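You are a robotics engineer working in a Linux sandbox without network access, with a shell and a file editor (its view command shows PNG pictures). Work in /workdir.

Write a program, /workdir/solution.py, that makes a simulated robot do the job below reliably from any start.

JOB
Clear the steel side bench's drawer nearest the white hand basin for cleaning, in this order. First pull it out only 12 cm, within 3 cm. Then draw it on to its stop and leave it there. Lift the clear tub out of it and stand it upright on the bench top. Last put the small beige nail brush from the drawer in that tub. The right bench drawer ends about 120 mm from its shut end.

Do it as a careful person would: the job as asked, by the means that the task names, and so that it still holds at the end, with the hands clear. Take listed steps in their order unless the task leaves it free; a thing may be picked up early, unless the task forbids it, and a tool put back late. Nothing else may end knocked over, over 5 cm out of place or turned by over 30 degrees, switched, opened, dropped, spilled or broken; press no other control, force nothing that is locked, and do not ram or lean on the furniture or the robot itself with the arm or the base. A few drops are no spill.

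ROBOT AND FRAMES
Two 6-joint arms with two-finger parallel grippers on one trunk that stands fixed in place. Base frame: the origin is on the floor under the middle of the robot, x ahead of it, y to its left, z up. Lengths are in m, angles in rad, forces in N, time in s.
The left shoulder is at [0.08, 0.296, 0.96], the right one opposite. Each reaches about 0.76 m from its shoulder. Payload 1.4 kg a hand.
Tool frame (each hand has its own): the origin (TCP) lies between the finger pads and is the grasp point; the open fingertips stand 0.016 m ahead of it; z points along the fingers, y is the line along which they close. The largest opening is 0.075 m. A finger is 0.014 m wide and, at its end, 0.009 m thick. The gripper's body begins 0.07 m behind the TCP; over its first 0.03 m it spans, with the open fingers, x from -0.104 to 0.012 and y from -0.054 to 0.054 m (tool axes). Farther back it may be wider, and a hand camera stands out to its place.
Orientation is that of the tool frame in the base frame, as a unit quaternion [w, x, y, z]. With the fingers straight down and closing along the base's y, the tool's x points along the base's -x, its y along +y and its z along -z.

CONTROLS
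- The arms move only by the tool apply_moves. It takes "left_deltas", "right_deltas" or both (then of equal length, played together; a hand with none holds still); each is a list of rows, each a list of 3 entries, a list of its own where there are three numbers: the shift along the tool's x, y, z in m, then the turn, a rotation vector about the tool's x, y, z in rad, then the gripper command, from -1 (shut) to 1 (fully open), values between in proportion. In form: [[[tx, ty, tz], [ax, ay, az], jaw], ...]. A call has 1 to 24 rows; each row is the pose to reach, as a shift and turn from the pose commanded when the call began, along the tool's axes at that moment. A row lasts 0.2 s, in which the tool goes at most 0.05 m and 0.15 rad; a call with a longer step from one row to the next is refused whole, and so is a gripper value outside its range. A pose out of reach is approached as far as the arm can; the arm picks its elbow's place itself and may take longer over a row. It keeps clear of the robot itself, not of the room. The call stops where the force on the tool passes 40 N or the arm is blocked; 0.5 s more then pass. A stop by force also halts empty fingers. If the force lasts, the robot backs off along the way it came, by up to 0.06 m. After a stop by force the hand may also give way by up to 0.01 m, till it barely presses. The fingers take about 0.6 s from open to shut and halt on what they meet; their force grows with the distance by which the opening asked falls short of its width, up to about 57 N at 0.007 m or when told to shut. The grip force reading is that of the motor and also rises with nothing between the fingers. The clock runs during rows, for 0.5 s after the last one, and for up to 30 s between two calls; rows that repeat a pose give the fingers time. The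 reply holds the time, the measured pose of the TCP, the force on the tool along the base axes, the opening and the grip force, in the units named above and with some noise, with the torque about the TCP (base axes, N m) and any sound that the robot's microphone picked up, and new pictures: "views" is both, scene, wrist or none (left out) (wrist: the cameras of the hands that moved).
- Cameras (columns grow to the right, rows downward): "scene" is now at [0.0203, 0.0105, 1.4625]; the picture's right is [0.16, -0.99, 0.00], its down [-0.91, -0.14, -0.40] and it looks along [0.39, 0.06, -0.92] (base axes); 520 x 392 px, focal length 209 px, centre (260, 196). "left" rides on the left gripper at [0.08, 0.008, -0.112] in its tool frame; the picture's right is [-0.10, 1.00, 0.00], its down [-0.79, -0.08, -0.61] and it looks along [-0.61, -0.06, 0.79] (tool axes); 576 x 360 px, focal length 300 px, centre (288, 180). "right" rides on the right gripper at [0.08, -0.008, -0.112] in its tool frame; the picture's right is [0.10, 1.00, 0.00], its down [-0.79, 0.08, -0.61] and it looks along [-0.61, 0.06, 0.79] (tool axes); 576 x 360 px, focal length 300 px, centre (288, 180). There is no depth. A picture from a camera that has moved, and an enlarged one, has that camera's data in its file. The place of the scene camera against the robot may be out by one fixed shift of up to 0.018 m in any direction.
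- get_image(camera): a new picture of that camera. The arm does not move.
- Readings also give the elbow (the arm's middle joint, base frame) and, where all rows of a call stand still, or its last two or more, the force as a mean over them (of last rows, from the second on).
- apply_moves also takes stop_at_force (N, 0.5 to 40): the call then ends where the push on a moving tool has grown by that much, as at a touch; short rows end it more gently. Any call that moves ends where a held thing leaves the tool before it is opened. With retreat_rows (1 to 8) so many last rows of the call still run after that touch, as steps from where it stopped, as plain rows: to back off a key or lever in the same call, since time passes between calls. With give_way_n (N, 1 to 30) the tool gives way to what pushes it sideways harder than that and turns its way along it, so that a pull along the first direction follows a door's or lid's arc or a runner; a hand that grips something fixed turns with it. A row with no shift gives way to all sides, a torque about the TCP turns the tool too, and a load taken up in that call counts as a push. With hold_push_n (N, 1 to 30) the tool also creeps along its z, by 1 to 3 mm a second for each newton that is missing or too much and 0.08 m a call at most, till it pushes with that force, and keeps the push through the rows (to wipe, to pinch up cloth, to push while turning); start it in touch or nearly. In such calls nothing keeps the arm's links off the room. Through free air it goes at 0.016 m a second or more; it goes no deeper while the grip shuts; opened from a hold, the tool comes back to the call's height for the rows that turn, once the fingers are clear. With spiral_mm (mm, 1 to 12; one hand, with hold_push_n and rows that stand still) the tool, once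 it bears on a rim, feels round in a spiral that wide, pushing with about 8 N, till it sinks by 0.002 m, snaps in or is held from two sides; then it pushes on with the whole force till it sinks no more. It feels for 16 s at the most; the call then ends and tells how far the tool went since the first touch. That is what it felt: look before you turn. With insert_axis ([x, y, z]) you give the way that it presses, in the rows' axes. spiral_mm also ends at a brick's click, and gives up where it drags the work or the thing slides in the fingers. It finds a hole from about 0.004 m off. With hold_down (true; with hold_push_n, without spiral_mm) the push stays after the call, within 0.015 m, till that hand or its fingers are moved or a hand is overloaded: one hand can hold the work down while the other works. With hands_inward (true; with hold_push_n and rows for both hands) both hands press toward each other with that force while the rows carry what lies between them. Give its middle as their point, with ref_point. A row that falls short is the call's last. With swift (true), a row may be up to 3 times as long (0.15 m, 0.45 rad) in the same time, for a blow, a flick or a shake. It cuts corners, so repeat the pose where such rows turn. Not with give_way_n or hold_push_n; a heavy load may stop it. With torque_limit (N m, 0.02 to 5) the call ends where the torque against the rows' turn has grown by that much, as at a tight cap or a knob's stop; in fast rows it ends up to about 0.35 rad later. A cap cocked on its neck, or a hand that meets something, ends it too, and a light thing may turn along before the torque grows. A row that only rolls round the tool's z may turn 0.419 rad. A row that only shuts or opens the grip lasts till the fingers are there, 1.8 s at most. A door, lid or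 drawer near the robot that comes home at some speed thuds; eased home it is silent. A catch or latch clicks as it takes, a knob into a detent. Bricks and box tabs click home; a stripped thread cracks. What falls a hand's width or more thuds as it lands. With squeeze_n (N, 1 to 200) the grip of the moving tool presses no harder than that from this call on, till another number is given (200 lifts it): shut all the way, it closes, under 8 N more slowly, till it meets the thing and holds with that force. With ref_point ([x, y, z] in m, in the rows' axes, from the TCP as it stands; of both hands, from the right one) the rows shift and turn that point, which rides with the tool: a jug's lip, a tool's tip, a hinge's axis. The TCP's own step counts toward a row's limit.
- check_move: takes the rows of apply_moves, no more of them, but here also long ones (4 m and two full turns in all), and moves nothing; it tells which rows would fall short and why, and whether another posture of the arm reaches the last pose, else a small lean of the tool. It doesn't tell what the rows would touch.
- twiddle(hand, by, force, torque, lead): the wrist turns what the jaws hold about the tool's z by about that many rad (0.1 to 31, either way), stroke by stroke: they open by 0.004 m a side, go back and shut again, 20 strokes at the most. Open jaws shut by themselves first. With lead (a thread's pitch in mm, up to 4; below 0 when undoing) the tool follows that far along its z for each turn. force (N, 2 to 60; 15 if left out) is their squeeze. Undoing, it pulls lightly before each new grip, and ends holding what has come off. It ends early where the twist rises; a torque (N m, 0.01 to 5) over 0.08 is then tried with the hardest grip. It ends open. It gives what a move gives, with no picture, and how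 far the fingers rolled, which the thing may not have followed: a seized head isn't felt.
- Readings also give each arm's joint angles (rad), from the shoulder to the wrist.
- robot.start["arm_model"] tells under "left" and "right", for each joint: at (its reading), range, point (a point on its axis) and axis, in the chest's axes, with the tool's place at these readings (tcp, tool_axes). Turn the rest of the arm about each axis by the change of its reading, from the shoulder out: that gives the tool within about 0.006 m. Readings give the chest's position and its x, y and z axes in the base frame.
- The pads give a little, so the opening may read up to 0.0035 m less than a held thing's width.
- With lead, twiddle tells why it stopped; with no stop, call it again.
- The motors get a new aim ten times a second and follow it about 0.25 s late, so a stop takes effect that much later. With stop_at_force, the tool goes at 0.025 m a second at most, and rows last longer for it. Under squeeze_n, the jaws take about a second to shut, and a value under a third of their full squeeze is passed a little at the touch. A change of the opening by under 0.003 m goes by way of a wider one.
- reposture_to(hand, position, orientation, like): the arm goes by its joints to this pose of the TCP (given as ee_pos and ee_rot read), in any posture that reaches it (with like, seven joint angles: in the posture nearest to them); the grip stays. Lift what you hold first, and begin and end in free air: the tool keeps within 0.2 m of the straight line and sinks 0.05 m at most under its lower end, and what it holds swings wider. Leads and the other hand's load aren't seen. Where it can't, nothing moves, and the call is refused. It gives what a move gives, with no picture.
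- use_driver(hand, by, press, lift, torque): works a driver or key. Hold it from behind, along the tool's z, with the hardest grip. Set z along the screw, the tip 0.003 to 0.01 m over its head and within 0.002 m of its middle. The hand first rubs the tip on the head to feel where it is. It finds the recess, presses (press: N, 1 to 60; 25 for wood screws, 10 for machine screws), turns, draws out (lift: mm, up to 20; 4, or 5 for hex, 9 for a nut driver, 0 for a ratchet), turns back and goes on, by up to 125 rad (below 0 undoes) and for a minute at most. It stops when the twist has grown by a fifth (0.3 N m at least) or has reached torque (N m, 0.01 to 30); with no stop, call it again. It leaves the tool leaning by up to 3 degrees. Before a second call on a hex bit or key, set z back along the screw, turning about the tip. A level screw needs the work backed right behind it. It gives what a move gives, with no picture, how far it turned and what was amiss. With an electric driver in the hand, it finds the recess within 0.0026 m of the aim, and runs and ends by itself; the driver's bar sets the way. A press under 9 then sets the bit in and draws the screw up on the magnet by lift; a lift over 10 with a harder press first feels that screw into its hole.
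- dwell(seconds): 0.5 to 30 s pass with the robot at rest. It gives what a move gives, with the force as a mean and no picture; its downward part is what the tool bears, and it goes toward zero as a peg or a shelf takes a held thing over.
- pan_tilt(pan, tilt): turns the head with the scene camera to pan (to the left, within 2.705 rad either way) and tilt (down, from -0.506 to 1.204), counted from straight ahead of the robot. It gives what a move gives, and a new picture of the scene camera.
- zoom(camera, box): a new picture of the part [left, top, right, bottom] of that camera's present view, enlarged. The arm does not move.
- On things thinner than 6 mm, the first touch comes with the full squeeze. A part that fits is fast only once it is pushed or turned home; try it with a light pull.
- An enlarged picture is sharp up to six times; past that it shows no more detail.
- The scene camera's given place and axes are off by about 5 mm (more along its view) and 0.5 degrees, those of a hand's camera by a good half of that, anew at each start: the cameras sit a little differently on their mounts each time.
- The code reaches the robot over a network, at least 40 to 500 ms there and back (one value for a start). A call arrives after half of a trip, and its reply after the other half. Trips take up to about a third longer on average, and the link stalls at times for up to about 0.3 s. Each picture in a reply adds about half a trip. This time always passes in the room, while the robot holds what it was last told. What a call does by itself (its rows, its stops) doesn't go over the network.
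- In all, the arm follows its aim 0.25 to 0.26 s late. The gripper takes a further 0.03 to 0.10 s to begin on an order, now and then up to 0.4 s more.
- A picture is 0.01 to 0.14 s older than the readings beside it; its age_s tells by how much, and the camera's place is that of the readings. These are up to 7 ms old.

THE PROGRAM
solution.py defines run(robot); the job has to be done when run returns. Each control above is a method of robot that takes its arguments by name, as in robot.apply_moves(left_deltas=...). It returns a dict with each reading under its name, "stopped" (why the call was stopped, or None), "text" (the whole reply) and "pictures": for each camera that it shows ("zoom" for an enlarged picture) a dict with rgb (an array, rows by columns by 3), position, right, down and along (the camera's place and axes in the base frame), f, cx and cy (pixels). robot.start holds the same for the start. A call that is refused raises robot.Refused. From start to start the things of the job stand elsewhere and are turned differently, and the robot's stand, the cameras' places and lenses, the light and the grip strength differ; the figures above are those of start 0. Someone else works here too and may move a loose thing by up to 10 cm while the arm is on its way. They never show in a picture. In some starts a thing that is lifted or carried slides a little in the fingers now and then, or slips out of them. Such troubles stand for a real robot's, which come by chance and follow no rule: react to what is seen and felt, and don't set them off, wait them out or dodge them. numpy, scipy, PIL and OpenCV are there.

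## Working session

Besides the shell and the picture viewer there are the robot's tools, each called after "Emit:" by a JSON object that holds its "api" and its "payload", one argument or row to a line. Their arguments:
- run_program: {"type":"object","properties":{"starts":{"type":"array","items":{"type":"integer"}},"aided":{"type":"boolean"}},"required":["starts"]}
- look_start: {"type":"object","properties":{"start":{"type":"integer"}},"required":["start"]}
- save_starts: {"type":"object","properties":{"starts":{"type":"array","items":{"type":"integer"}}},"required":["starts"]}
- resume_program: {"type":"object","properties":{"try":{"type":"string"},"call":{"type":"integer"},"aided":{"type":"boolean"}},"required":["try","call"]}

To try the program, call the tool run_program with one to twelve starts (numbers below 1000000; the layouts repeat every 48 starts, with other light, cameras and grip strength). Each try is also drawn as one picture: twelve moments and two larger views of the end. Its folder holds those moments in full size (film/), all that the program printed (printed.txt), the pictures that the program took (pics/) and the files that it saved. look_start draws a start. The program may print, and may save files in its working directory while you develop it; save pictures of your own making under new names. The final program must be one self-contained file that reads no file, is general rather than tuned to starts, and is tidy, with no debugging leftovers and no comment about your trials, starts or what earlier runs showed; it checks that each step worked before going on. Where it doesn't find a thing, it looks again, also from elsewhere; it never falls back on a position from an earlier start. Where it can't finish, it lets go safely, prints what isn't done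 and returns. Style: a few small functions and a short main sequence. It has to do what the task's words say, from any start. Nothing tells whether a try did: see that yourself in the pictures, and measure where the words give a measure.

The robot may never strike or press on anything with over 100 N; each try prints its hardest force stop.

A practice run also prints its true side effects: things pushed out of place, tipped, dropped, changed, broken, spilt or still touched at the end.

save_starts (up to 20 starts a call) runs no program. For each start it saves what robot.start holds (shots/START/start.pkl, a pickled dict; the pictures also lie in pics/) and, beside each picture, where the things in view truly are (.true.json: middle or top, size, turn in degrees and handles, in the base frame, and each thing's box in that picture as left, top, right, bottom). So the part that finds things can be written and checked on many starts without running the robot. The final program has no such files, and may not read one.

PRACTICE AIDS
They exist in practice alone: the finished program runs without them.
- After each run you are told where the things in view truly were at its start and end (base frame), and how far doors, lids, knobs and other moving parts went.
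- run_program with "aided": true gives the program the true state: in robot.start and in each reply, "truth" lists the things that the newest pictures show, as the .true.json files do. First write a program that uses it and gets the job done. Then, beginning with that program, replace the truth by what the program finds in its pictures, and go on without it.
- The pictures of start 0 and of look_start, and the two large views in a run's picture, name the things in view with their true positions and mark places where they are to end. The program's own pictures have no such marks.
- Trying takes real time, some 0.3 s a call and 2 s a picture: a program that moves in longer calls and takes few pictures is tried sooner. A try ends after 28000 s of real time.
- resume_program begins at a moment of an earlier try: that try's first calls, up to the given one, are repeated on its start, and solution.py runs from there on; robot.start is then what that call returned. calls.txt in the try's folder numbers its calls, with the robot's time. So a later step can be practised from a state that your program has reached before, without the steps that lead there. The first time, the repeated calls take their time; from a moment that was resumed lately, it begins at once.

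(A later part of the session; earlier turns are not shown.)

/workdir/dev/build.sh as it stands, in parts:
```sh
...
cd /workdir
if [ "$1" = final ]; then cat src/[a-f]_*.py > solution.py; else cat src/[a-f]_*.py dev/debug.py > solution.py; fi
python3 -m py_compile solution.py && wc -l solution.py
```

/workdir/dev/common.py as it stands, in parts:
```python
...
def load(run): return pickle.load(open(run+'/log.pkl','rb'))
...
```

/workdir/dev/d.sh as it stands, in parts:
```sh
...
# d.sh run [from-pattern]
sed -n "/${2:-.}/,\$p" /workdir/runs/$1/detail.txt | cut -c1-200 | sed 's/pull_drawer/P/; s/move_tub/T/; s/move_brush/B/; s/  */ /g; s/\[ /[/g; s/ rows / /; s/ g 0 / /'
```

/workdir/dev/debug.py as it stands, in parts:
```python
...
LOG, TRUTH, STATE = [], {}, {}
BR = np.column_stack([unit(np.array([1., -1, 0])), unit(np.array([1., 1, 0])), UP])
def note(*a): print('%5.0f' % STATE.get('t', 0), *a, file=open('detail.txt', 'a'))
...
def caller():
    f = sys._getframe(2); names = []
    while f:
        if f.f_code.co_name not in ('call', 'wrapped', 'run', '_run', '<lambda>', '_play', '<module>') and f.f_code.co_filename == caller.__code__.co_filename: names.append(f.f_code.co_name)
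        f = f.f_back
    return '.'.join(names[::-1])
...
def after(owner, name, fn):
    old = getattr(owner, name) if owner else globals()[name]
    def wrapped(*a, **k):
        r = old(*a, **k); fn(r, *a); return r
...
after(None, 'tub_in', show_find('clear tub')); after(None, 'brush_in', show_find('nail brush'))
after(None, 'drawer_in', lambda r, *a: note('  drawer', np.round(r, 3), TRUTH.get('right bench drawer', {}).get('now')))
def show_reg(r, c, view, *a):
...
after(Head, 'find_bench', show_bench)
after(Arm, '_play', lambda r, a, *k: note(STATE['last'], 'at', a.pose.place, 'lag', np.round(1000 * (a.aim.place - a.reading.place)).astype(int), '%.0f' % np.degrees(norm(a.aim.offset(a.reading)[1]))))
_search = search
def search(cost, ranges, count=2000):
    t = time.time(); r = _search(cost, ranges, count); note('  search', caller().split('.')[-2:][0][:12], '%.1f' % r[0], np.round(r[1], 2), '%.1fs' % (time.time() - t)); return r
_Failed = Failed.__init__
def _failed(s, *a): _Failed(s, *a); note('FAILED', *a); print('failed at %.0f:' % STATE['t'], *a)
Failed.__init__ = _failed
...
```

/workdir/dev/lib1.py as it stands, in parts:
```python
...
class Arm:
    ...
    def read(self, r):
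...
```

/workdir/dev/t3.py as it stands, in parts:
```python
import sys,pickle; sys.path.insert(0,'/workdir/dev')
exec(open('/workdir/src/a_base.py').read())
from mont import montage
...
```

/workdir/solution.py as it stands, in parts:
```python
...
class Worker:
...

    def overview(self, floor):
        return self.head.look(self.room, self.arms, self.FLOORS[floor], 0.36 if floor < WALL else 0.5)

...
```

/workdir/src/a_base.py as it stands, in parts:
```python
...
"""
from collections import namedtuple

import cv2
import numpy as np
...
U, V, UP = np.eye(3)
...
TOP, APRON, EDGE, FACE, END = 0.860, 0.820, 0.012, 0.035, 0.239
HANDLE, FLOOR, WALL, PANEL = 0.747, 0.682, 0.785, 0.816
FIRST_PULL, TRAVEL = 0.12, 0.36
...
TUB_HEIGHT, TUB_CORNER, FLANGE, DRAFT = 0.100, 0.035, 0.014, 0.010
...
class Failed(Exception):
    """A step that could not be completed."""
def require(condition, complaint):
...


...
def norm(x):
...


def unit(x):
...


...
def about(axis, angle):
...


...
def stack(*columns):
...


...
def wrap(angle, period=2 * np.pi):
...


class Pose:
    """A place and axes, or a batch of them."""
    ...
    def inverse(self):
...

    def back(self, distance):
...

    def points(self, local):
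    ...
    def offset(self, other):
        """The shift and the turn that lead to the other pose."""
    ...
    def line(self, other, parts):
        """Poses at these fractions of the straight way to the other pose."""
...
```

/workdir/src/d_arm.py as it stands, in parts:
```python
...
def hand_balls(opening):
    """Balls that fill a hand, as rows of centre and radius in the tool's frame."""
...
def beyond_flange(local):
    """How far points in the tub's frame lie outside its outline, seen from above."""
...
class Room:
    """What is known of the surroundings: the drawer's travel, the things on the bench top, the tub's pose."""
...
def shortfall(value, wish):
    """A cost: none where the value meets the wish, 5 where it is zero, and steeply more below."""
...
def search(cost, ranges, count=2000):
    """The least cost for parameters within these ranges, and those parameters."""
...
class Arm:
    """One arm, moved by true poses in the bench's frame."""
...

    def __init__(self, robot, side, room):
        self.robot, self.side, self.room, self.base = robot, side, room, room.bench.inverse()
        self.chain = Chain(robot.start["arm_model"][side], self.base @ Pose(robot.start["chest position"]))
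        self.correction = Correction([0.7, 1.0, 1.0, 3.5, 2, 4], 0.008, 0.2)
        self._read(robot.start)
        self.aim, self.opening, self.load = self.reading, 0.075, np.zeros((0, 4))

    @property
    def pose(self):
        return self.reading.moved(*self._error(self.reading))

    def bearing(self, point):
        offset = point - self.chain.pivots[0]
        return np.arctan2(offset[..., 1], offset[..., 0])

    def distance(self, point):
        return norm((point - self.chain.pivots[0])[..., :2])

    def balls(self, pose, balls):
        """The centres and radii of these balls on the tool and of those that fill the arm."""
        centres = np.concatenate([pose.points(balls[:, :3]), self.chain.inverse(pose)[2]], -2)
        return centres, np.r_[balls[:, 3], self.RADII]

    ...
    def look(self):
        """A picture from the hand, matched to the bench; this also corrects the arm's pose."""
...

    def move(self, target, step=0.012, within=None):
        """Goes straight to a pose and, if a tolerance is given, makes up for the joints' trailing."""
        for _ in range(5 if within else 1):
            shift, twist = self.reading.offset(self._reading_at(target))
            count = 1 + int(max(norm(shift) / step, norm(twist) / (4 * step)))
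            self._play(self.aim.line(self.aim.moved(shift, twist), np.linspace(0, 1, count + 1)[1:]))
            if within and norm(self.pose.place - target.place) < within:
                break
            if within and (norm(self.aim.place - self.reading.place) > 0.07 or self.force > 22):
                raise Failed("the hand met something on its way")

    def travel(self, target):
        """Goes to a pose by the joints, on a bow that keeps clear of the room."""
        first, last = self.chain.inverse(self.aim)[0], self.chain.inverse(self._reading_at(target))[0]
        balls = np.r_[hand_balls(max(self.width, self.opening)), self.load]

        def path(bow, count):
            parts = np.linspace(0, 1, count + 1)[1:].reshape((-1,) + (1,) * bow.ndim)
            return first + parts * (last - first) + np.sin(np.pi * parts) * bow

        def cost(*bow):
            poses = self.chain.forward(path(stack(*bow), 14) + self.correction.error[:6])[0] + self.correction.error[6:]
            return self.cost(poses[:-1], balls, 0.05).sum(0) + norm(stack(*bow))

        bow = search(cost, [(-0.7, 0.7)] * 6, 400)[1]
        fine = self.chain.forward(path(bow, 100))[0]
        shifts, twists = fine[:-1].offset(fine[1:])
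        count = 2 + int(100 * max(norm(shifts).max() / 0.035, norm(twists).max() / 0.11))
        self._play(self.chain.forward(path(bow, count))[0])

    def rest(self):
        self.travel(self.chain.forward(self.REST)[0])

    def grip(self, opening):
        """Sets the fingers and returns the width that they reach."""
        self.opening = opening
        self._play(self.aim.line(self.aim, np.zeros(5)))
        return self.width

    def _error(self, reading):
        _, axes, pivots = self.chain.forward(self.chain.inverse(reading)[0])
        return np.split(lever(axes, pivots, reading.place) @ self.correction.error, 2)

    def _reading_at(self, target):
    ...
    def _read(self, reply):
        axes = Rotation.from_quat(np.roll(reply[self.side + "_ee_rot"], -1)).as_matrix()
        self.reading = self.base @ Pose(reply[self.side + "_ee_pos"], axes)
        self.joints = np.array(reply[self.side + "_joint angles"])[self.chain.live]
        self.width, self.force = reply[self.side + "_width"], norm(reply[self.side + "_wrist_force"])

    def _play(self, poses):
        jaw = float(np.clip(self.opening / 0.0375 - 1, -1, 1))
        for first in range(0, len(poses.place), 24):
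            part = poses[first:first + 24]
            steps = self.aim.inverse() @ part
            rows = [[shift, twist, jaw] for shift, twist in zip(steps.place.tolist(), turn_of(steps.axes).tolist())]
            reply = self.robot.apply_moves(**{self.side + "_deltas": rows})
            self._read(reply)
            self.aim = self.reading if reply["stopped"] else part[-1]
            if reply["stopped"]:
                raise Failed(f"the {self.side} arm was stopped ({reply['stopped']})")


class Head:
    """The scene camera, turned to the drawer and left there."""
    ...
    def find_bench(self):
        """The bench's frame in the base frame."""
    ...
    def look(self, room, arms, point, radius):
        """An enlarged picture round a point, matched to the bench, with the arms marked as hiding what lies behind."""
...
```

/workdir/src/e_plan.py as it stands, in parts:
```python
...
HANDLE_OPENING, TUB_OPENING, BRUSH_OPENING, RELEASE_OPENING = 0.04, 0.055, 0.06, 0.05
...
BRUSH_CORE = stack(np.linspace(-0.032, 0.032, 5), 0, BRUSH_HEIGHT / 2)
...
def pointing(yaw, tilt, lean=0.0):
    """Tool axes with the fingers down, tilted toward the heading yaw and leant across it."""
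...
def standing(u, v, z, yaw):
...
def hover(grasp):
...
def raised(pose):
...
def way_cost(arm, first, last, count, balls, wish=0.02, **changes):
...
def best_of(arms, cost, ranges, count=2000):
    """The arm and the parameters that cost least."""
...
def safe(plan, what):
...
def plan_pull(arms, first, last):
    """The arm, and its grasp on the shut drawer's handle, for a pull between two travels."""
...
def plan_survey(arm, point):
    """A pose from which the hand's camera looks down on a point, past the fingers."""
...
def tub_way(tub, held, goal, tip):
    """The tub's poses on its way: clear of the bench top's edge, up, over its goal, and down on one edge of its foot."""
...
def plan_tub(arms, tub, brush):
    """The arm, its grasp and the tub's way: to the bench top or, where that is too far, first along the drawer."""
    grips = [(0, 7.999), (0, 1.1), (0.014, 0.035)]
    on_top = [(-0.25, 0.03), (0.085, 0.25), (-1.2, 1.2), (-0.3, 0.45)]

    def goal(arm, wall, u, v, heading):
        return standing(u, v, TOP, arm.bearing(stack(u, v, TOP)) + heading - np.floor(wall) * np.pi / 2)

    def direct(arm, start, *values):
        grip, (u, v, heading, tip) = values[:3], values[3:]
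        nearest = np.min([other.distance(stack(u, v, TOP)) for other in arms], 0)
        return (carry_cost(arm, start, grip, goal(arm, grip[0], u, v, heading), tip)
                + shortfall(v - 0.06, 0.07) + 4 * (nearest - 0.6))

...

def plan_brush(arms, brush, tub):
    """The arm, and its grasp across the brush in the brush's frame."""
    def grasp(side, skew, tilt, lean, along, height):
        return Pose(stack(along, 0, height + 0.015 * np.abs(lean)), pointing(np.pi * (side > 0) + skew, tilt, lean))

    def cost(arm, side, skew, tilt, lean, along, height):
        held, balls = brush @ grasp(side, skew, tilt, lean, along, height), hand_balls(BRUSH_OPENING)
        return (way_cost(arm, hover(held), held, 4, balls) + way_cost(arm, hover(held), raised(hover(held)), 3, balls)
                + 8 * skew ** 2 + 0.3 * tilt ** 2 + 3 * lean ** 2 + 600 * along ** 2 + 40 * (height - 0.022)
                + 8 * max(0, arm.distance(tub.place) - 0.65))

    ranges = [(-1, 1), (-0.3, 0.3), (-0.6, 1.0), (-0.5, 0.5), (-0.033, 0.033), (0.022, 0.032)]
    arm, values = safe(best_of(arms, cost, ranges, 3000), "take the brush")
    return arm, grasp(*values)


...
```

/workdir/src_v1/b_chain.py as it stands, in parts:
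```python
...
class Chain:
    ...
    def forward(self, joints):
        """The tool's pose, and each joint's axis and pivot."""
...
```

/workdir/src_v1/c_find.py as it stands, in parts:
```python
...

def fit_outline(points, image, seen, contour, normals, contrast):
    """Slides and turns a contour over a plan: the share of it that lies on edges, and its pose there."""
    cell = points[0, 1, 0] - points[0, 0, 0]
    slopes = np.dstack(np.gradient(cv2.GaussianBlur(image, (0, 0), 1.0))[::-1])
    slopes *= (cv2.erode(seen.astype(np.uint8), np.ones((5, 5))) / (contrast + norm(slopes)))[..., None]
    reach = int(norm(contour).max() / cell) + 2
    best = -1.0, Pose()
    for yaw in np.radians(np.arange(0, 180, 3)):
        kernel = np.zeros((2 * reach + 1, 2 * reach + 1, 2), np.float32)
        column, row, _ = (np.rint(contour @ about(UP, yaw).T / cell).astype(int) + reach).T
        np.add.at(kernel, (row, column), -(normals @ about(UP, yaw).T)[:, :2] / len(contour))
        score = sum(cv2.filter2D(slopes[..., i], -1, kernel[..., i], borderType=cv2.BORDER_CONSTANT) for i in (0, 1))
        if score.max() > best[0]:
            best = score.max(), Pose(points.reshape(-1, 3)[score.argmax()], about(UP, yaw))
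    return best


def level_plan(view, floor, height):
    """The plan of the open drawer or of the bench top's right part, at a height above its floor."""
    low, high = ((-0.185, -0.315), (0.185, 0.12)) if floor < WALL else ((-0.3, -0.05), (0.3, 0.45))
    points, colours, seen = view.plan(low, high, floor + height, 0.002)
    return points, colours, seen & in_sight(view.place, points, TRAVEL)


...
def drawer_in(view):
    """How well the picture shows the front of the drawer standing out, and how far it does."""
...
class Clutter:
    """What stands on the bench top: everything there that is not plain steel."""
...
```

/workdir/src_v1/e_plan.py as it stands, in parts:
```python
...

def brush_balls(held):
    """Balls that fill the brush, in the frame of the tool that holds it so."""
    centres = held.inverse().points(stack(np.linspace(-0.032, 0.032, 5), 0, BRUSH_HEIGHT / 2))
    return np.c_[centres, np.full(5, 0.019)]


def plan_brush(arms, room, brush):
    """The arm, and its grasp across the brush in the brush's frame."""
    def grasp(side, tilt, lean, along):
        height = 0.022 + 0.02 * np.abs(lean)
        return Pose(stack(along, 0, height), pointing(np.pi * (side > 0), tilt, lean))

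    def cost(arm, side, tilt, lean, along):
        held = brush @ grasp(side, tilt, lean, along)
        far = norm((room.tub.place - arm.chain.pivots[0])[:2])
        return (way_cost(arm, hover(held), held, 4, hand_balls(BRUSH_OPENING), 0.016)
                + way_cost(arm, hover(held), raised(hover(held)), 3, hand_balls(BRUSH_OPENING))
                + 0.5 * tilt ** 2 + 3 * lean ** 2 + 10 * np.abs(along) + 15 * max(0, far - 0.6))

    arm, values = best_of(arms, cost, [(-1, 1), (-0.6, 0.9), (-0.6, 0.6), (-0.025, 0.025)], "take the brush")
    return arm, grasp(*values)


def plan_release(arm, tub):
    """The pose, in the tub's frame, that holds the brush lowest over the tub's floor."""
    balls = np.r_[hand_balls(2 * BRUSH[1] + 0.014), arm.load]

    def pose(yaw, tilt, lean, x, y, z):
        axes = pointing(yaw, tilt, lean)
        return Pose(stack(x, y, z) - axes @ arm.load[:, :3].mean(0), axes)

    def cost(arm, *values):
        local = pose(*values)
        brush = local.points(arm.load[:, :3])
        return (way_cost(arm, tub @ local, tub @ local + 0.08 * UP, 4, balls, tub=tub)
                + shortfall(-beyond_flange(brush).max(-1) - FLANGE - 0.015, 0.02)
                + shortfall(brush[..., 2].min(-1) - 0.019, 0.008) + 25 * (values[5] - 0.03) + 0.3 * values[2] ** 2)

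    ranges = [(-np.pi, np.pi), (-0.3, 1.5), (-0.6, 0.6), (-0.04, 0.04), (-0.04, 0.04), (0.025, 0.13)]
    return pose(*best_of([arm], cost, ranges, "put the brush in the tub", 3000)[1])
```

```bash
cd /workdir; python3 - <<'E'
p='src/e_plan.py'; s=open(p).read()
s=s.replace("(0.085, 0.25), (-1.2","(0.07, 0.25), (-1.2").replace("shortfall(v - 0.06, 0.07)","shortfall(v - 0.045, 0.09)")
a=s.index("def plan_brush")
s=s[:a]+'''def brush_balls(held):
    """Balls that fill the brush, in the frame of the tool that holds it so."""
    return np.c_[held.inverse().points(BRUSH_CORE), np.full(len(BRUSH_CORE), 0.019)]


def plan_release(arm, load, tub):
    """The plan, with a pose in the tub's frame, that holds the brush lowest over the tub's floor."""
    balls = np.r_[hand_balls(RELEASE_OPENING), load]

    def pose(yaw, tilt, lean, x, y, z):
        axes = pointing(yaw, tilt, lean)
        return Pose(stack(x, y, z) - axes @ load[:, :3].mean(0), axes)

    def cost(arm, *values):
        local = pose(*values)
        brush = local.points(load[:, :3])
        return (way_cost(arm, tub @ local, tub @ local + 0.08 * UP, 4, balls, tub=tub)
                + shortfall(-beyond_flange(brush).max(-1) - FLANGE - 0.015, 0.025)
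                + shortfall(brush[..., 2].min(-1) - 0.019, 0.012) + 25 * (values[5] - 0.03) + 0.3 * values[2] ** 2)

    ranges = [(-np.pi, np.pi), (-0.3, 1.5), (-0.6, 0.6), (-0.04, 0.04), (-0.04, 0.04), (0.025, 0.13)]
    plan = best_of([arm], cost, ranges, 3000)
    return plan._replace(values=pose(*plan.values))


def plan_brush(arms, brush, tub):
    """The arm, and its grasp across the brush in the brush's frame; for a far tub it takes the brush by its end."""
    def grasp(side, skew, tilt, lean, along, height):
        return standing(0, 0, 0, np.pi * (side > 0)) @ Pose(stack(along, 0, height + 0.015 * np.abs(lean)), pointing(skew, tilt, lean))

    def cost(arm, side, skew, tilt, lean, along, height):
        held, balls = brush @ grasp(side, skew, tilt, lean, along, height), hand_balls(BRUSH_OPENING)
        end = np.clip(0.3 * (arm.distance(tub.place) - 0.6), 0, 0.025)
        return (way_cost(arm, hover(held), held, 4, balls) + way_cost(arm, hover(held), raised(hover(held)), 3, balls)
                + 8 * skew ** 2 + 0.3 * tilt ** 2 + 3 * lean ** 2 + 600 * (along - end) ** 2 + 40 * (height - 0.022))

    ranges = [(-1, 1), (-0.3, 0.3), (-0.6, 1.0), (-0.5, 0.5), (-0.033, 0.033), (0.022, 0.032)]
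    plans = [best_of([arm], cost, ranges, 3000) for arm in arms]
    totals = [plan.cost + plan_release(plan.arm, brush_balls(grasp(*plan.values)), tub).cost for plan in plans]
    arm, values = safe(plans[np.argmin(totals)], "take the brush")
    return arm, grasp(*values)
'''
open(p,'w').write(s)

p='src/c_find.py'; s=open(p).read()
a=s.index("def fit_outline"); b=s.index("def level_plan")
s=s[:a]+'''def fit_outline(points, image, seen, contour, normals, contrast):
    """Slides and turns a contour over a plan: how well its seen part lies on edges, and its pose there."""
    cell, seen = points[0, 1, 0] - points[0, 0, 0], cv2.erode(seen.astype(np.float32), np.ones((5, 5)))
    slopes = np.dstack(np.gradient(cv2.GaussianBlur(image, (0, 0), 1.0))[::-1])
    layers = np.dstack([slopes * (seen / (contrast + norm(slopes)))[..., None], seen])
    reach = int(norm(contour).max() / cell) + 2
    best = -1.0, Pose()
    for axes in about(UP, np.radians(np.arange(0, 180, 3))):
        kernel = np.zeros((2 * reach + 1, 2 * reach + 1, 3), np.float32)
        column, row, _ = (np.rint(contour @ axes.T / cell).astype(int) + reach).T
        np.add.at(kernel, (row, column), (UP - normals @ axes.T) / len(contour))
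        along_u, along_v, share = (cv2.filter2D(layers[..., i], -1, kernel[..., i], borderType=cv2.BORDER_CONSTANT) for i in range(3))
        score = (along_u + along_v) / np.sqrt(np.maximum(share, 0.4))
        if score.max() > best[0]:
            best = score.max(), Pose(points.reshape(-1, 3)[score.argmax()], axes)
    return best


'''+s[b:]
open(p,'w').write(s)

p='src/d_arm.py'; s=open(p).read()
a=s.index("    def move(self"); b=s.index("    def _error(")
s=s[:a]+'''    def move(self, target, step=0.012, within=None):
        """Goes straight to a pose and, if a tolerance is given, makes up for the joints' trailing."""
        for _ in range(4):
            self._glide(self.aim.moved(*self.reading.offset(self._reading_at(target))), step)
            if within is None or norm(self.pose.place - target.place) < within:
                return
            lag = self.aim.place - self.reading.place - self.sag * UP
            require(norm(lag) < 0.03 + 0.6 * self.sag, "the hand met something on its way")

    def settle(self, target):
        """Goes softly to a pose without making up for anything, so that what the hand bears comes to rest."""
        self._glide(self._reading_at(target), 0.01)

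    def travel(self, target):
        """Goes to a pose by the joints, on a bow that keeps clear of the room and, with a load, near the straight way."""
        first, last = self.chain.inverse(self.aim)[0], self.chain.inverse(self._reading_at(target))[0]
        balls, start = np.r_[hand_balls(max(self.width, self.opening)), self.load], self.pose

        def path(bow, count):
            parts = np.linspace(0, 1, count + 1)[1:].reshape((-1,) + (1,) * bow.ndim)
            return first + parts * (last - first) + np.sin(np.pi * parts) * bow

        def cost(*bow):
            poses = self.chain.forward(path(stack(*bow), 14) + self.correction.error[:6])[0] + self.correction.error[6:]
            aside = norm(np.cross(poses.place - start.place, unit(target.place - start.place))).max(0)
            return self.cost(poses[:-1], balls, 0.05).sum(0) + norm(stack(*bow)) + 8 * len(self.load) * aside

        bow = search(cost, [(-0.7, 0.7)] * 6, 400)[1]
        fine = self.chain.forward(path(bow, 100))[0]
        shifts, twists = fine[:-1].offset(fine[1:])
        count = 2 + int(100 * max(norm(shifts).max() / 0.035, norm(twists).max() / 0.11))
        self._play(self.chain.forward(path(bow, count))[0])

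    def rest(self):
        if norm(self.joints - self.REST) > 0.3:
            self.travel(self.chain.forward(self.REST)[0])

    def take(self, least, most, what):
        """Shuts the fingers on something of about this width."""
        self.opened = self.opening
        self._grip(0.0)
        require(least < self.width < most, f"the fingers missed {what}")

    def lift(self, sag=0.0):
        """Takes up what the fingers hold, allowing for the arm's sag, and keeps the way from here."""
        self.trail, self.sag = [], sag
        self._glide(self.aim + (sag + 0.014) * UP, 0.012)

    def release(self, opening):
        """Eases off, then opens the fingers."""
        self.trail, self.sag, self.load = None, 0.0, self.load[:0]
        self._glide(self.reading, 0.012)
        self._grip(opening)

    def let_go(self):
        """Takes back what it still carries, the way it came, and withdraws from whatever it is at."""
        trail, self.trail = self.trail, None
        for part in reversed(trail if trail and self.width > 0.008 else []):
            self._glide(part[-1], 0.012)
            self._play(part[::-1])
        if norm(self.joints - self.REST) > 0.3:
            self.release(self.opening or self.opened)
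            self.move(hover(self.pose))

    def _grip(self, opening):
        self.opening = opening
        self._play(self.aim.line(self.aim, np.zeros(5)))

    def _glide(self, aim, step):
        shift, twist = self.aim.offset(aim)
        count = 1 + int(1.5 * max(norm(shift) / step, norm(twist) / (4 * step)))
        self._play(self.aim.line(aim, (1 - np.cos(np.linspace(0, np.pi, count + 1)[1:])) / 2))

'''+s[b:]
s=s.replace('''        self.aim, self.opening, self.load = self.reading, 0.075, np.zeros((0, 4))
''','''        self.aim, self.opening, self.opened = self.reading, 0.075, 0.075
        self.trail, self.sag, self.load = None, 0.0, np.zeros((0, 4))
''')
s=s.replace('''        self.width, self.force = reply[self.side + "_width"], norm(reply[self.side + "_wrist_force"])
''','''        self.width = reply[self.side + "_width"]
''')
s=s.replace('''            if reply["stopped"]:
                raise Failed(f"the {self.side} arm was stopped ({reply['stopped']})")
''','''            require(not reply["stopped"], f"the {self.side} arm was stopped ({reply['stopped']})")
            if self.trail is not None:
                self.trail.append(part)
''')
open(p,'w').write(s)
E
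cat > src/f_steps.py <<'E'


# ---------------------------------------------------------------- the job

Thing = namedtuple("Thing", "name finder symmetry")
THE_TUB, THE_BRUSH = Thing("the tub", tub_in, np.pi / 2), Thing("the brush", brush_in, np.pi)
SEEN, ATTEMPTS = 0.33, 8


class Worker:
    """The robot at the bench, with what it knows of the room."""

    MIDDLES = {FLOOR: np.array([0, -0.14, 0.74]), TOP: np.array([-0.1, 0.2, 0.88])}

    def __init__(self, robot):
        self.robot, self.head = robot, Head(robot)
        self.room = Room(self.head.find_bench())
        self.arms = [Arm(robot, side, self.room) for side in ("left", "right")]

    def rest(self, but=None):
        for arm in self.arms:
            if arm is not but:
                arm.rest()

    def overview(self, floor):
        return self.head.look(self.room, self.arms, self.MIDDLES[floor], 0.36 if floor < WALL else 0.5)

    def survey(self, arm, point):
        self.rest(but=arm)
        arm.opening = 0.075
        arm.travel(plan_survey(arm, point))
        return arm.look()

    def find(self, thing):
        """The thing's pose in the drawer or on the bench top, seen by the head or else from a hand, or None."""
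        self.rest()
        for arm in (None, *self.arms):
            found = [thing.finder(self.survey(arm, middle) if arm else self.overview(floor), floor)
                     for floor, middle in self.MIDDLES.items()]
            score, pose = max(found, key=lambda entry: entry[0])
            if score > SEEN:
                return pose
        return None

    def check_unmoved(self, thing, pose, arm):
        """Makes sure that neither the hand's camera nor the head now sees the thing elsewhere."""
        floor = pose.place[2]
        score, new = max(thing.finder(arm.look(), floor), thing.finder(self.overview(floor), floor), key=lambda entry: entry[0])
        require(score < SEEN or followed(thing, pose, new)[1] < 0.025, f"{thing.name} was moved")

    def approach(self, thing, pose, opening, plan):
        """Has a close look at a thing and puts the open fingers round it. Returns its pose and the plan."""
        for _ in range(3):
            arm, grasp, *way = plan(pose)
            score, new = thing.finder(self.survey(arm, pose.place + 0.04 * UP), pose.place[2])
            pose, moved = followed(thing, pose, new if score > SEEN else pose)
            if moved < 0.01:
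                break
        require(moved < 0.02, f"{thing.name} did not stay in its place")
        arm.opening = opening
        arm.travel(hover(pose @ grasp))
        self.check_unmoved(thing, pose, arm)
        arm.move(hover(pose @ grasp), within=0.004)
        arm.move(pose @ grasp, within=0.004)
        return pose, arm, *way


def followed(thing, old, new):
    """The new pose, turned as little from the old one as the thing's symmetry allows, and how far apart they are."""
    shift, twist = old.offset(new)
    yaw = wrap(twist[2], thing.symmetry)
    return old.moved(shift, yaw * UP), norm(shift) + 0.06 * abs(yaw)


def pull_drawer(worker, goal):
    """True if the drawer stands at this travel; otherwise pulls it there."""
    room = worker.room
    worker.rest()
    if room.out > 0:
        shown, out = drawer_in(worker.overview(FLOOR))
        if shown > 25:
            room.out = min(out, TRAVEL)
    if abs(room.out - goal) < (0.008 if goal == TRAVEL else 0.02):
        return True
    arm, grasp = plan_pull(worker.arms, room.out, goal)
    handle = grasp + -room.out * V
    arm.opening = HANDLE_OPENING
    arm.travel(handle.back(0.1))
    arm.look()
    arm.move(handle.back(0.05))
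    arm.look()
    arm.move(handle.back(0.04), within=0.003)
    arm.move(handle)
    arm.take(0.005, 0.017, "the handle")
    shut = arm.pose + room.out * V
    room.out = goal
    arm.move(shut + -goal * V, within=None if goal == TRAVEL else 0.005)
    for _ in range(12 if goal == TRAVEL else 0):
        before = arm.pose
        arm.move(before + -0.007 * V)
        if (before.place - arm.pose.place) @ V < 0.003:
            break
    require(arm.width > 0.005, "the handle slipped from the fingers")
    arm.release(HANDLE_OPENING)
    arm.move(arm.pose.back(0.035))
    return False


def stand_tub(worker):
    """True if the tub stands on the bench top; otherwise carries it there, or a stage toward it."""
    room = worker.room
    room.tub = tub = worker.find(THE_TUB)
    require(tub, "the tub was not found upright")
    if tub.place[2] > WALL and tub.place[1] > 0.06:
        return True
    room.tub, brush = None, None
    if tub.place[2] < WALL:
        brush = worker.find(THE_BRUSH)
        worker.rest()
        room.clutter = Clutter(worker.overview(TOP))
    tub, arm, goal, tip = worker.approach(THE_TUB, tub, TUB_OPENING, lambda pose: plan_tub(worker.arms, pose, brush))
    arm.take(0.001, 0.025, "the tub")
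    held = tub.inverse() @ arm.pose
    free, high, over, down = (pose @ held for pose in tub_way(tub, held, goal, tip))
    arm.lift(sag=0.03)
    arm.move(free)
    arm.move(high, 0.02, within=0.015)
    arm.move(over, 0.02, within=0.01)
    arm.settle(down)
    arm.release(TUB_OPENING)
    room.tub = goal
    arm.move(hover(arm.pose))
    return False


def put_brush(worker):
    """True if the brush lies in the tub on the bench top; otherwise puts it there."""
    if not stand_tub(worker):
        return False
    tub, brush = worker.room.tub, worker.find(THE_BRUSH)
    require(brush, "the brush was not found")
    if brush.place[2] > WALL and beyond_flange((tub.inverse() @ brush).place) < -FLANGE:
        return True
    brush, arm = worker.approach(THE_BRUSH, brush, BRUSH_OPENING, lambda pose: plan_brush(worker.arms, pose, tub))
    arm.take(0.025, 0.045, "the brush")
    arm.load = brush_balls(brush.inverse() @ arm.pose)
    release = tub @ safe(plan_release(arm, arm.load, tub), "put the brush in the tub")[1]
    arm.lift()
    arm.move(hover(arm.pose))
    arm.move(raised(arm.pose), 0.02)
    arm.travel(release + 0.08 * UP)
    worker.check_unmoved(THE_TUB, tub, arm)
    arm.move(release + 0.08 * UP, within=0.004)
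    arm.move(release, within=0.008)
    arm.release(RELEASE_OPENING)
    arm.move(arm.pose + 0.09 * UP)
    return False


def until_done(worker, what, step, *arguments):
    """Repeats a step until it sees its work done, letting go safely after each mishap."""
    for _ in range(ATTEMPTS):
        try:
            if step(worker, *arguments):
                return
        except (Failed, worker.robot.Refused) as mishap:
            print(f"Trouble while trying to {what}: {mishap}")
            for arm in worker.arms * 2:
                with suppress(Failed, worker.robot.Refused):
                    if arm.busy:
                        arm.let_go()
    with suppress(Failed, worker.robot.Refused):
        worker.rest()
    raise Failed(f"could not {what}, nor do what comes after")


def run(robot):
    try:
        worker = Worker(robot)
        until_done(worker, "pull the drawer out 12 cm", pull_drawer, FIRST_PULL)
        until_done(worker, "draw the drawer to its stop", pull_drawer, TRAVEL)
        until_done(worker, "stand the tub on the bench top", stand_tub)
        until_done(worker, "put the brush in the tub", put_brush)
        until_done(worker, "leave the drawer at its stop", pull_drawer, TRAVEL)
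        print("Done.")
    except (Failed, robot.Refused) as reason:
        print("Not done:", reason)
E
python3 - <<'E'
p='src/a_base.py'; s=open(p).read()
s=s.replace('from collections import namedtuple\n','from collections import namedtuple\nfrom contextlib import suppress\n'); open(p,'w').write(s)
p='src/d_arm.py'; s=open(p).read()
s=s.replace('''        if norm(self.joints - self.REST) > 0.3:
            self.release(self.opening or self.opened)
            self.move(hover(self.pose))
''','''        self.release(self.opening or self.opened)
        self.move(hover(self.pose))
''')
s=s.replace('''    def balls(self, pose''','''    @property
    def busy(self):
        """Whether the fingers are shut or the hand is down among things."""
        return self.opening == 0 or self.pose.place[2] < TOP + 0.12

    def balls(self, pose''')
open(p,'w').write(s)
p='src/f_steps.py'; s=open(p).read()
s=s.replace('''            for arm in worker.arms * 2:
                with suppress(Failed, worker.robot.Refused):
                    if arm.busy:
                        arm.let_go()
''','''            worker.let_go()
''').replace('''    def overview(self''','''    def let_go(self):
        for arm in self.arms:
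            for _ in range(3 if arm.busy else 0):
                with suppress(Failed, self.robot.Refused):
                    arm.let_go()
                    break

    def overview(self''')
open(p,'w').write(s)
p='dev/debug.py'; s=open(p).read()
s=s.replace("after(None, 'drawer_in'","THE_TUB, THE_BRUSH = THE_TUB._replace(finder=tub_in), THE_BRUSH._replace(finder=brush_in)\nafter(None, 'drawer_in'")
s=s.replace("('call', 'wrapped', 'run', '_run', '<lambda>', '_play', '<module>')","('call', 'wrapped', 'run', '_run', '<lambda>', '_play', '<module>', 'until_done', '_glide', '<listcomp>', 'best_of', '_grip')")
s=s.replace("note('  search', caller().split('.')[-2:][0][:12], '%.1f' % r[0], np.round(r[1], 2), '%.1fs' % (time.time() - t)); return r","who = caller().split('.')[-1]\n    if who != 'travel' or r[0] > 3: note('  search', who, '%.1f' % r[0], np.round(r[1], 3).tolist())\n    return r")
s=s.replace("'%.0f' % np.degrees(norm(a.aim.offset(a.reading)[1]))))","'%.0f' % np.degrees(norm(a.aim.offset(a.reading)[1])), held_note(a)))")
s=s.replace("after(Arm, '_play'","""def held_note(a):
    if a.opening > 0 or a.width < 0.012: return ''
    n = 'nail brush' if a.width > 0.027 else 'clear tub'; t = TRUTH.get(n)
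    if not t or 'O' not in STATE: return ''
    c = (np.array(t['centre']) - STATE['O']) @ BR
    return '| in hand %s foot %.3f tilt %s' % (np.round(1000 * (c - a.pose.place) @ a.pose.axes).astype(int), t['foot_top_z'][0], t['tilt'])
after(Arm, '_play'""")
s=s.replace("; print('failed at %.0f:' % STATE['t'], *a)","")
open(p,'w').write(s)
E
sed -i 's/s\/pull_drawer\/P\/; s\/move_tub\/T\/; s\/move_brush\/B\//s\/pull_drawer\/P\/; s\/stand_tub\/T\/; s\/put_brush\/B\/; s\/approach\/a\//' dev/d.sh; cat dev/d.sh; dev/build.sh
```

```text
#!/bin/bash
# d.sh run [from-pattern]
sed -n "/${2:-.}/,\$p" /workdir/runs/$1/detail.txt | cut -c1-200 | sed 's/pull_drawer/P/; s/stand_tub/T/; s/put_brush/B/; s/approach/a/; s/  */ /g; s/\[ /[/g; s/ rows / /; s/ g 0 / /'
1227 solution.py
```

Emit:
{"api": "run_program", "payload": {
  "starts": [0,3,19,44],
  "aided": true
}}

```text
start 0: the program ran to its end; ended at 304 s after 120 calls; force stops 0; side effects: none; picture: runs/016_start0/film.png
truly, at the start (base frame, m): right bench drawer middle [0.787, 0.142, 0.714], slid to 0.0 (shut 0.0, open 0.36); steel pan middle [0.496, 0.422, 0.91], turned -45.0 degrees; middle bench drawer middle [0.5, 0.429, 0.714], slid to 0.0 (shut 0.0, open 0.36); flour scoop middle [0.325, 0.591, 0.887], turned -43.0 degrees
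truly, at the end (base frame, m): right bench drawer middle [0.533, -0.112, 0.714], slid to 0.36 (shut 0.0, open 0.36); clear tub middle [0.656, 0.145, 0.91], turned -11.0 degrees; side bench top [0.544, 0.544, 0.86], turned -135.0 degrees; nail brush middle [0.677, 0.161, 0.881], turned -174.0 degrees; steel pan middle [0.496, 0.422, 0.91], turned -45.0 degrees; flour scoop middle [0.325, 0.591, 0.887], turned -43.0 degrees; middle bench drawer middle [0.5, 0.429, 0.714], slid to 0.0 (shut 0.0, open 0.36); tray of chicken breast middle [0.162, 0.752, 0.884], turned -47.0 degrees
truly, parts that move: right bench drawer slides from 0 (shut) to 360 (open) mm: 0 at the start, 0 to 360 on the way, 360 at the end; middle bench drawer slides from 0 (shut) to 360 (open) mm: 0 at the start, 0 to 0 on the way, 0 at the end; double wall unit light button slides from 0 (shut) to 2 (open) mm: -0 at the start, -0 to -0 on the way, -0 at the end
Done.
END out 0.36 tub [-0.095  0.116  0.86 ] 0 brush [0.004 0.026 0.004]

start 3: the program ran to its end; ended at 220 s after 95 calls; force stops 0; side effects: none; picture: runs/016_start3/film.png
truly, at the start (base frame, m): right bench drawer middle [0.787, 0.213, 0.714], slid to 0.0 (shut 0.0, open 0.36); steel pan middle [0.496, 0.492, 0.91], turned -45.0 degrees; middle bench drawer middle [0.5, 0.5, 0.714], slid to 0.0 (shut 0.0, open 0.36)
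truly, at the end (base frame, m): right bench drawer middle [0.533, -0.042, 0.714], slid to 0.36 (shut 0.0, open 0.36); clear tub middle [0.652, 0.221, 0.91], turned 164.0 degrees; side bench top [0.544, 0.615, 0.86], turned -135.0 degrees; nail brush middle [0.642, 0.223, 0.881], turned -177.0 degrees; steel pan middle [0.496, 0.492, 0.91], turned -45.0 degrees; flour scoop middle [0.325, 0.662, 0.887], turned -43.0 degrees; middle bench drawer middle [0.5, 0.5, 0.714], slid to 0.0 (shut 0.0, open 0.36)
truly, parts that move: right bench drawer slides from 0 (shut) to 360 (open) mm: 0 at the start, 0 to 360 on the way, 360 at the end; middle bench drawer slides from 0 (shut) to 360 (open) mm: 0 at the start, 0 to 0 on the way, 0 at the end
Done.
END out 0.36 tub [-0.101  0.117  0.86 ] 0 brush [-0.008 -0.006  0.004]

start 19: the program ran to its end; ended at 250 s after 99 calls; force stops 0; side effects: none; picture: runs/016_start19/film.png
truly, at the start (base frame, m): right bench drawer middle [0.858, 0.072, 0.714], slid to 0.0 (shut 0.0, open 0.36); steel pan middle [0.567, 0.351, 0.91], turned -45.0 degrees; flour scoop middle [0.395, 0.52, 0.887], turned -43.0 degrees; middle bench drawer middle [0.571, 0.359, 0.714], slid to 0.0 (shut 0.0, open 0.36); left bench drawer middle [0.284, 0.646, 0.714], slid to 0.0 (shut 0.0, open 0.36); tray of chicken breast middle [0.233, 0.681, 0.884], turned -47.0 degrees
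truly, at the end (base frame, m): right bench drawer middle [0.603, -0.183, 0.714], slid to 0.36 (shut 0.0, open 0.36); clear tub middle [0.717, 0.059, 0.91], turned -174.0 degrees; side bench top [0.615, 0.474, 0.86], turned -135.0 degrees; nail brush middle [0.681, 0.024, 0.911], turned -143.0 degrees; flour scoop middle [0.395, 0.52, 0.887], turned -43.0 degrees; steel pan middle [0.567, 0.351, 0.91], turned -45.0 degrees; tray of chicken breast middle [0.233, 0.681, 0.884], turned -47.0 degrees; left bench drawer middle [0.284, 0.646, 0.714], slid to 0.0 (shut 0.0, open 0.36); middle bench drawer middle [0.571, 0.359, 0.714], slid to 0.0 (shut 0.0, open 0.36)
truly, parts that move: right bench drawer slides from 0 (shut) to 360 (open) mm: 0 at the start, 0 to 360 on the way, 360 at the end; middle bench drawer slides from 0 (shut) to 360 (open) mm: 0 at the start, 0 to 0 on the way, 0 at the end; left bench drawer slides from 0 (shut) to 360 (open) mm: 0 at the start, 0 to 0 on the way, 0 at the end
Done.
END out 0.36 tub [-0.091  0.098  0.86 ] 0 brush [-0.001 -0.05   0.004]

start 44: the program ran to its end; ended at 532 s after 162 calls; force stops 0; side effects: none; picture: runs/016_start44/film.png
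truly, at the start (base frame, m): right bench drawer middle [0.929, 0.001, 0.714], slid to 0.0 (shut 0.0, open 0.36); side bench top [0.686, 0.403, 0.86], turned -135.0 degrees; flour scoop middle [0.466, 0.45, 0.887], turned -43.0 degrees; tray of chicken breast middle [0.304, 0.61, 0.884], turned -47.0 degrees; left bench drawer middle [0.354, 0.575, 0.714], slid to 0.0 (shut 0.0, open 0.36); steel pan middle [0.638, 0.28, 0.91], turned -45.0 degrees; middle bench drawer middle [0.641, 0.288, 0.714], slid to 0.0 (shut 0.0, open 0.36)
truly, at the end (base frame, m): right bench drawer middle [0.674, -0.254, 0.714], slid to 0.3599 (shut 0.0, open 0.36); clear tub middle [0.79, -0.057, 0.91], turned -91.0 degrees; side bench top [0.686, 0.403, 0.86], turned -135.0 degrees; nail brush middle [0.764, -0.096, 0.91], turned 118.0 degrees; flour scoop middle [0.466, 0.45, 0.887], turned -43.0 degrees; tray of chicken breast middle [0.304, 0.61, 0.884], turned -47.0 degrees; left bench drawer middle [0.354, 0.575, 0.714], slid to 0.0 (shut 0.0, open 0.36); steel pan middle [0.638, 0.28, 0.91], turned -45.0 degrees
truly, parts that move: right bench drawer slides from 0 (shut) to 360 (open) mm: 0 at the start, 0 to 360 on the way, 359.9 at the end; left bench drawer slides from 0 (shut) to 360 (open) mm: 0 at the start, 0 to 0 on the way, 0 at the end; middle bench drawer slides from 0 (shut) to 360 (open) mm: 0 at the start, 0 to 0 on the way, 0 at the end
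Trouble while trying to stand the tub on the bench top: there is no safe way to move the tub
Trouble while trying to stand the tub on the bench top: there is no safe way to move the tub
Trouble while trying to stand the tub on the bench top: there is no safe way to move the tub
Trouble while trying to stand the tub on the bench top: there is no safe way to move the tub
Done.
END out 0.3599 tub [-0.057  0.067  0.86 ] 0 brush [ 0.009 -0.046 -0.003]
```

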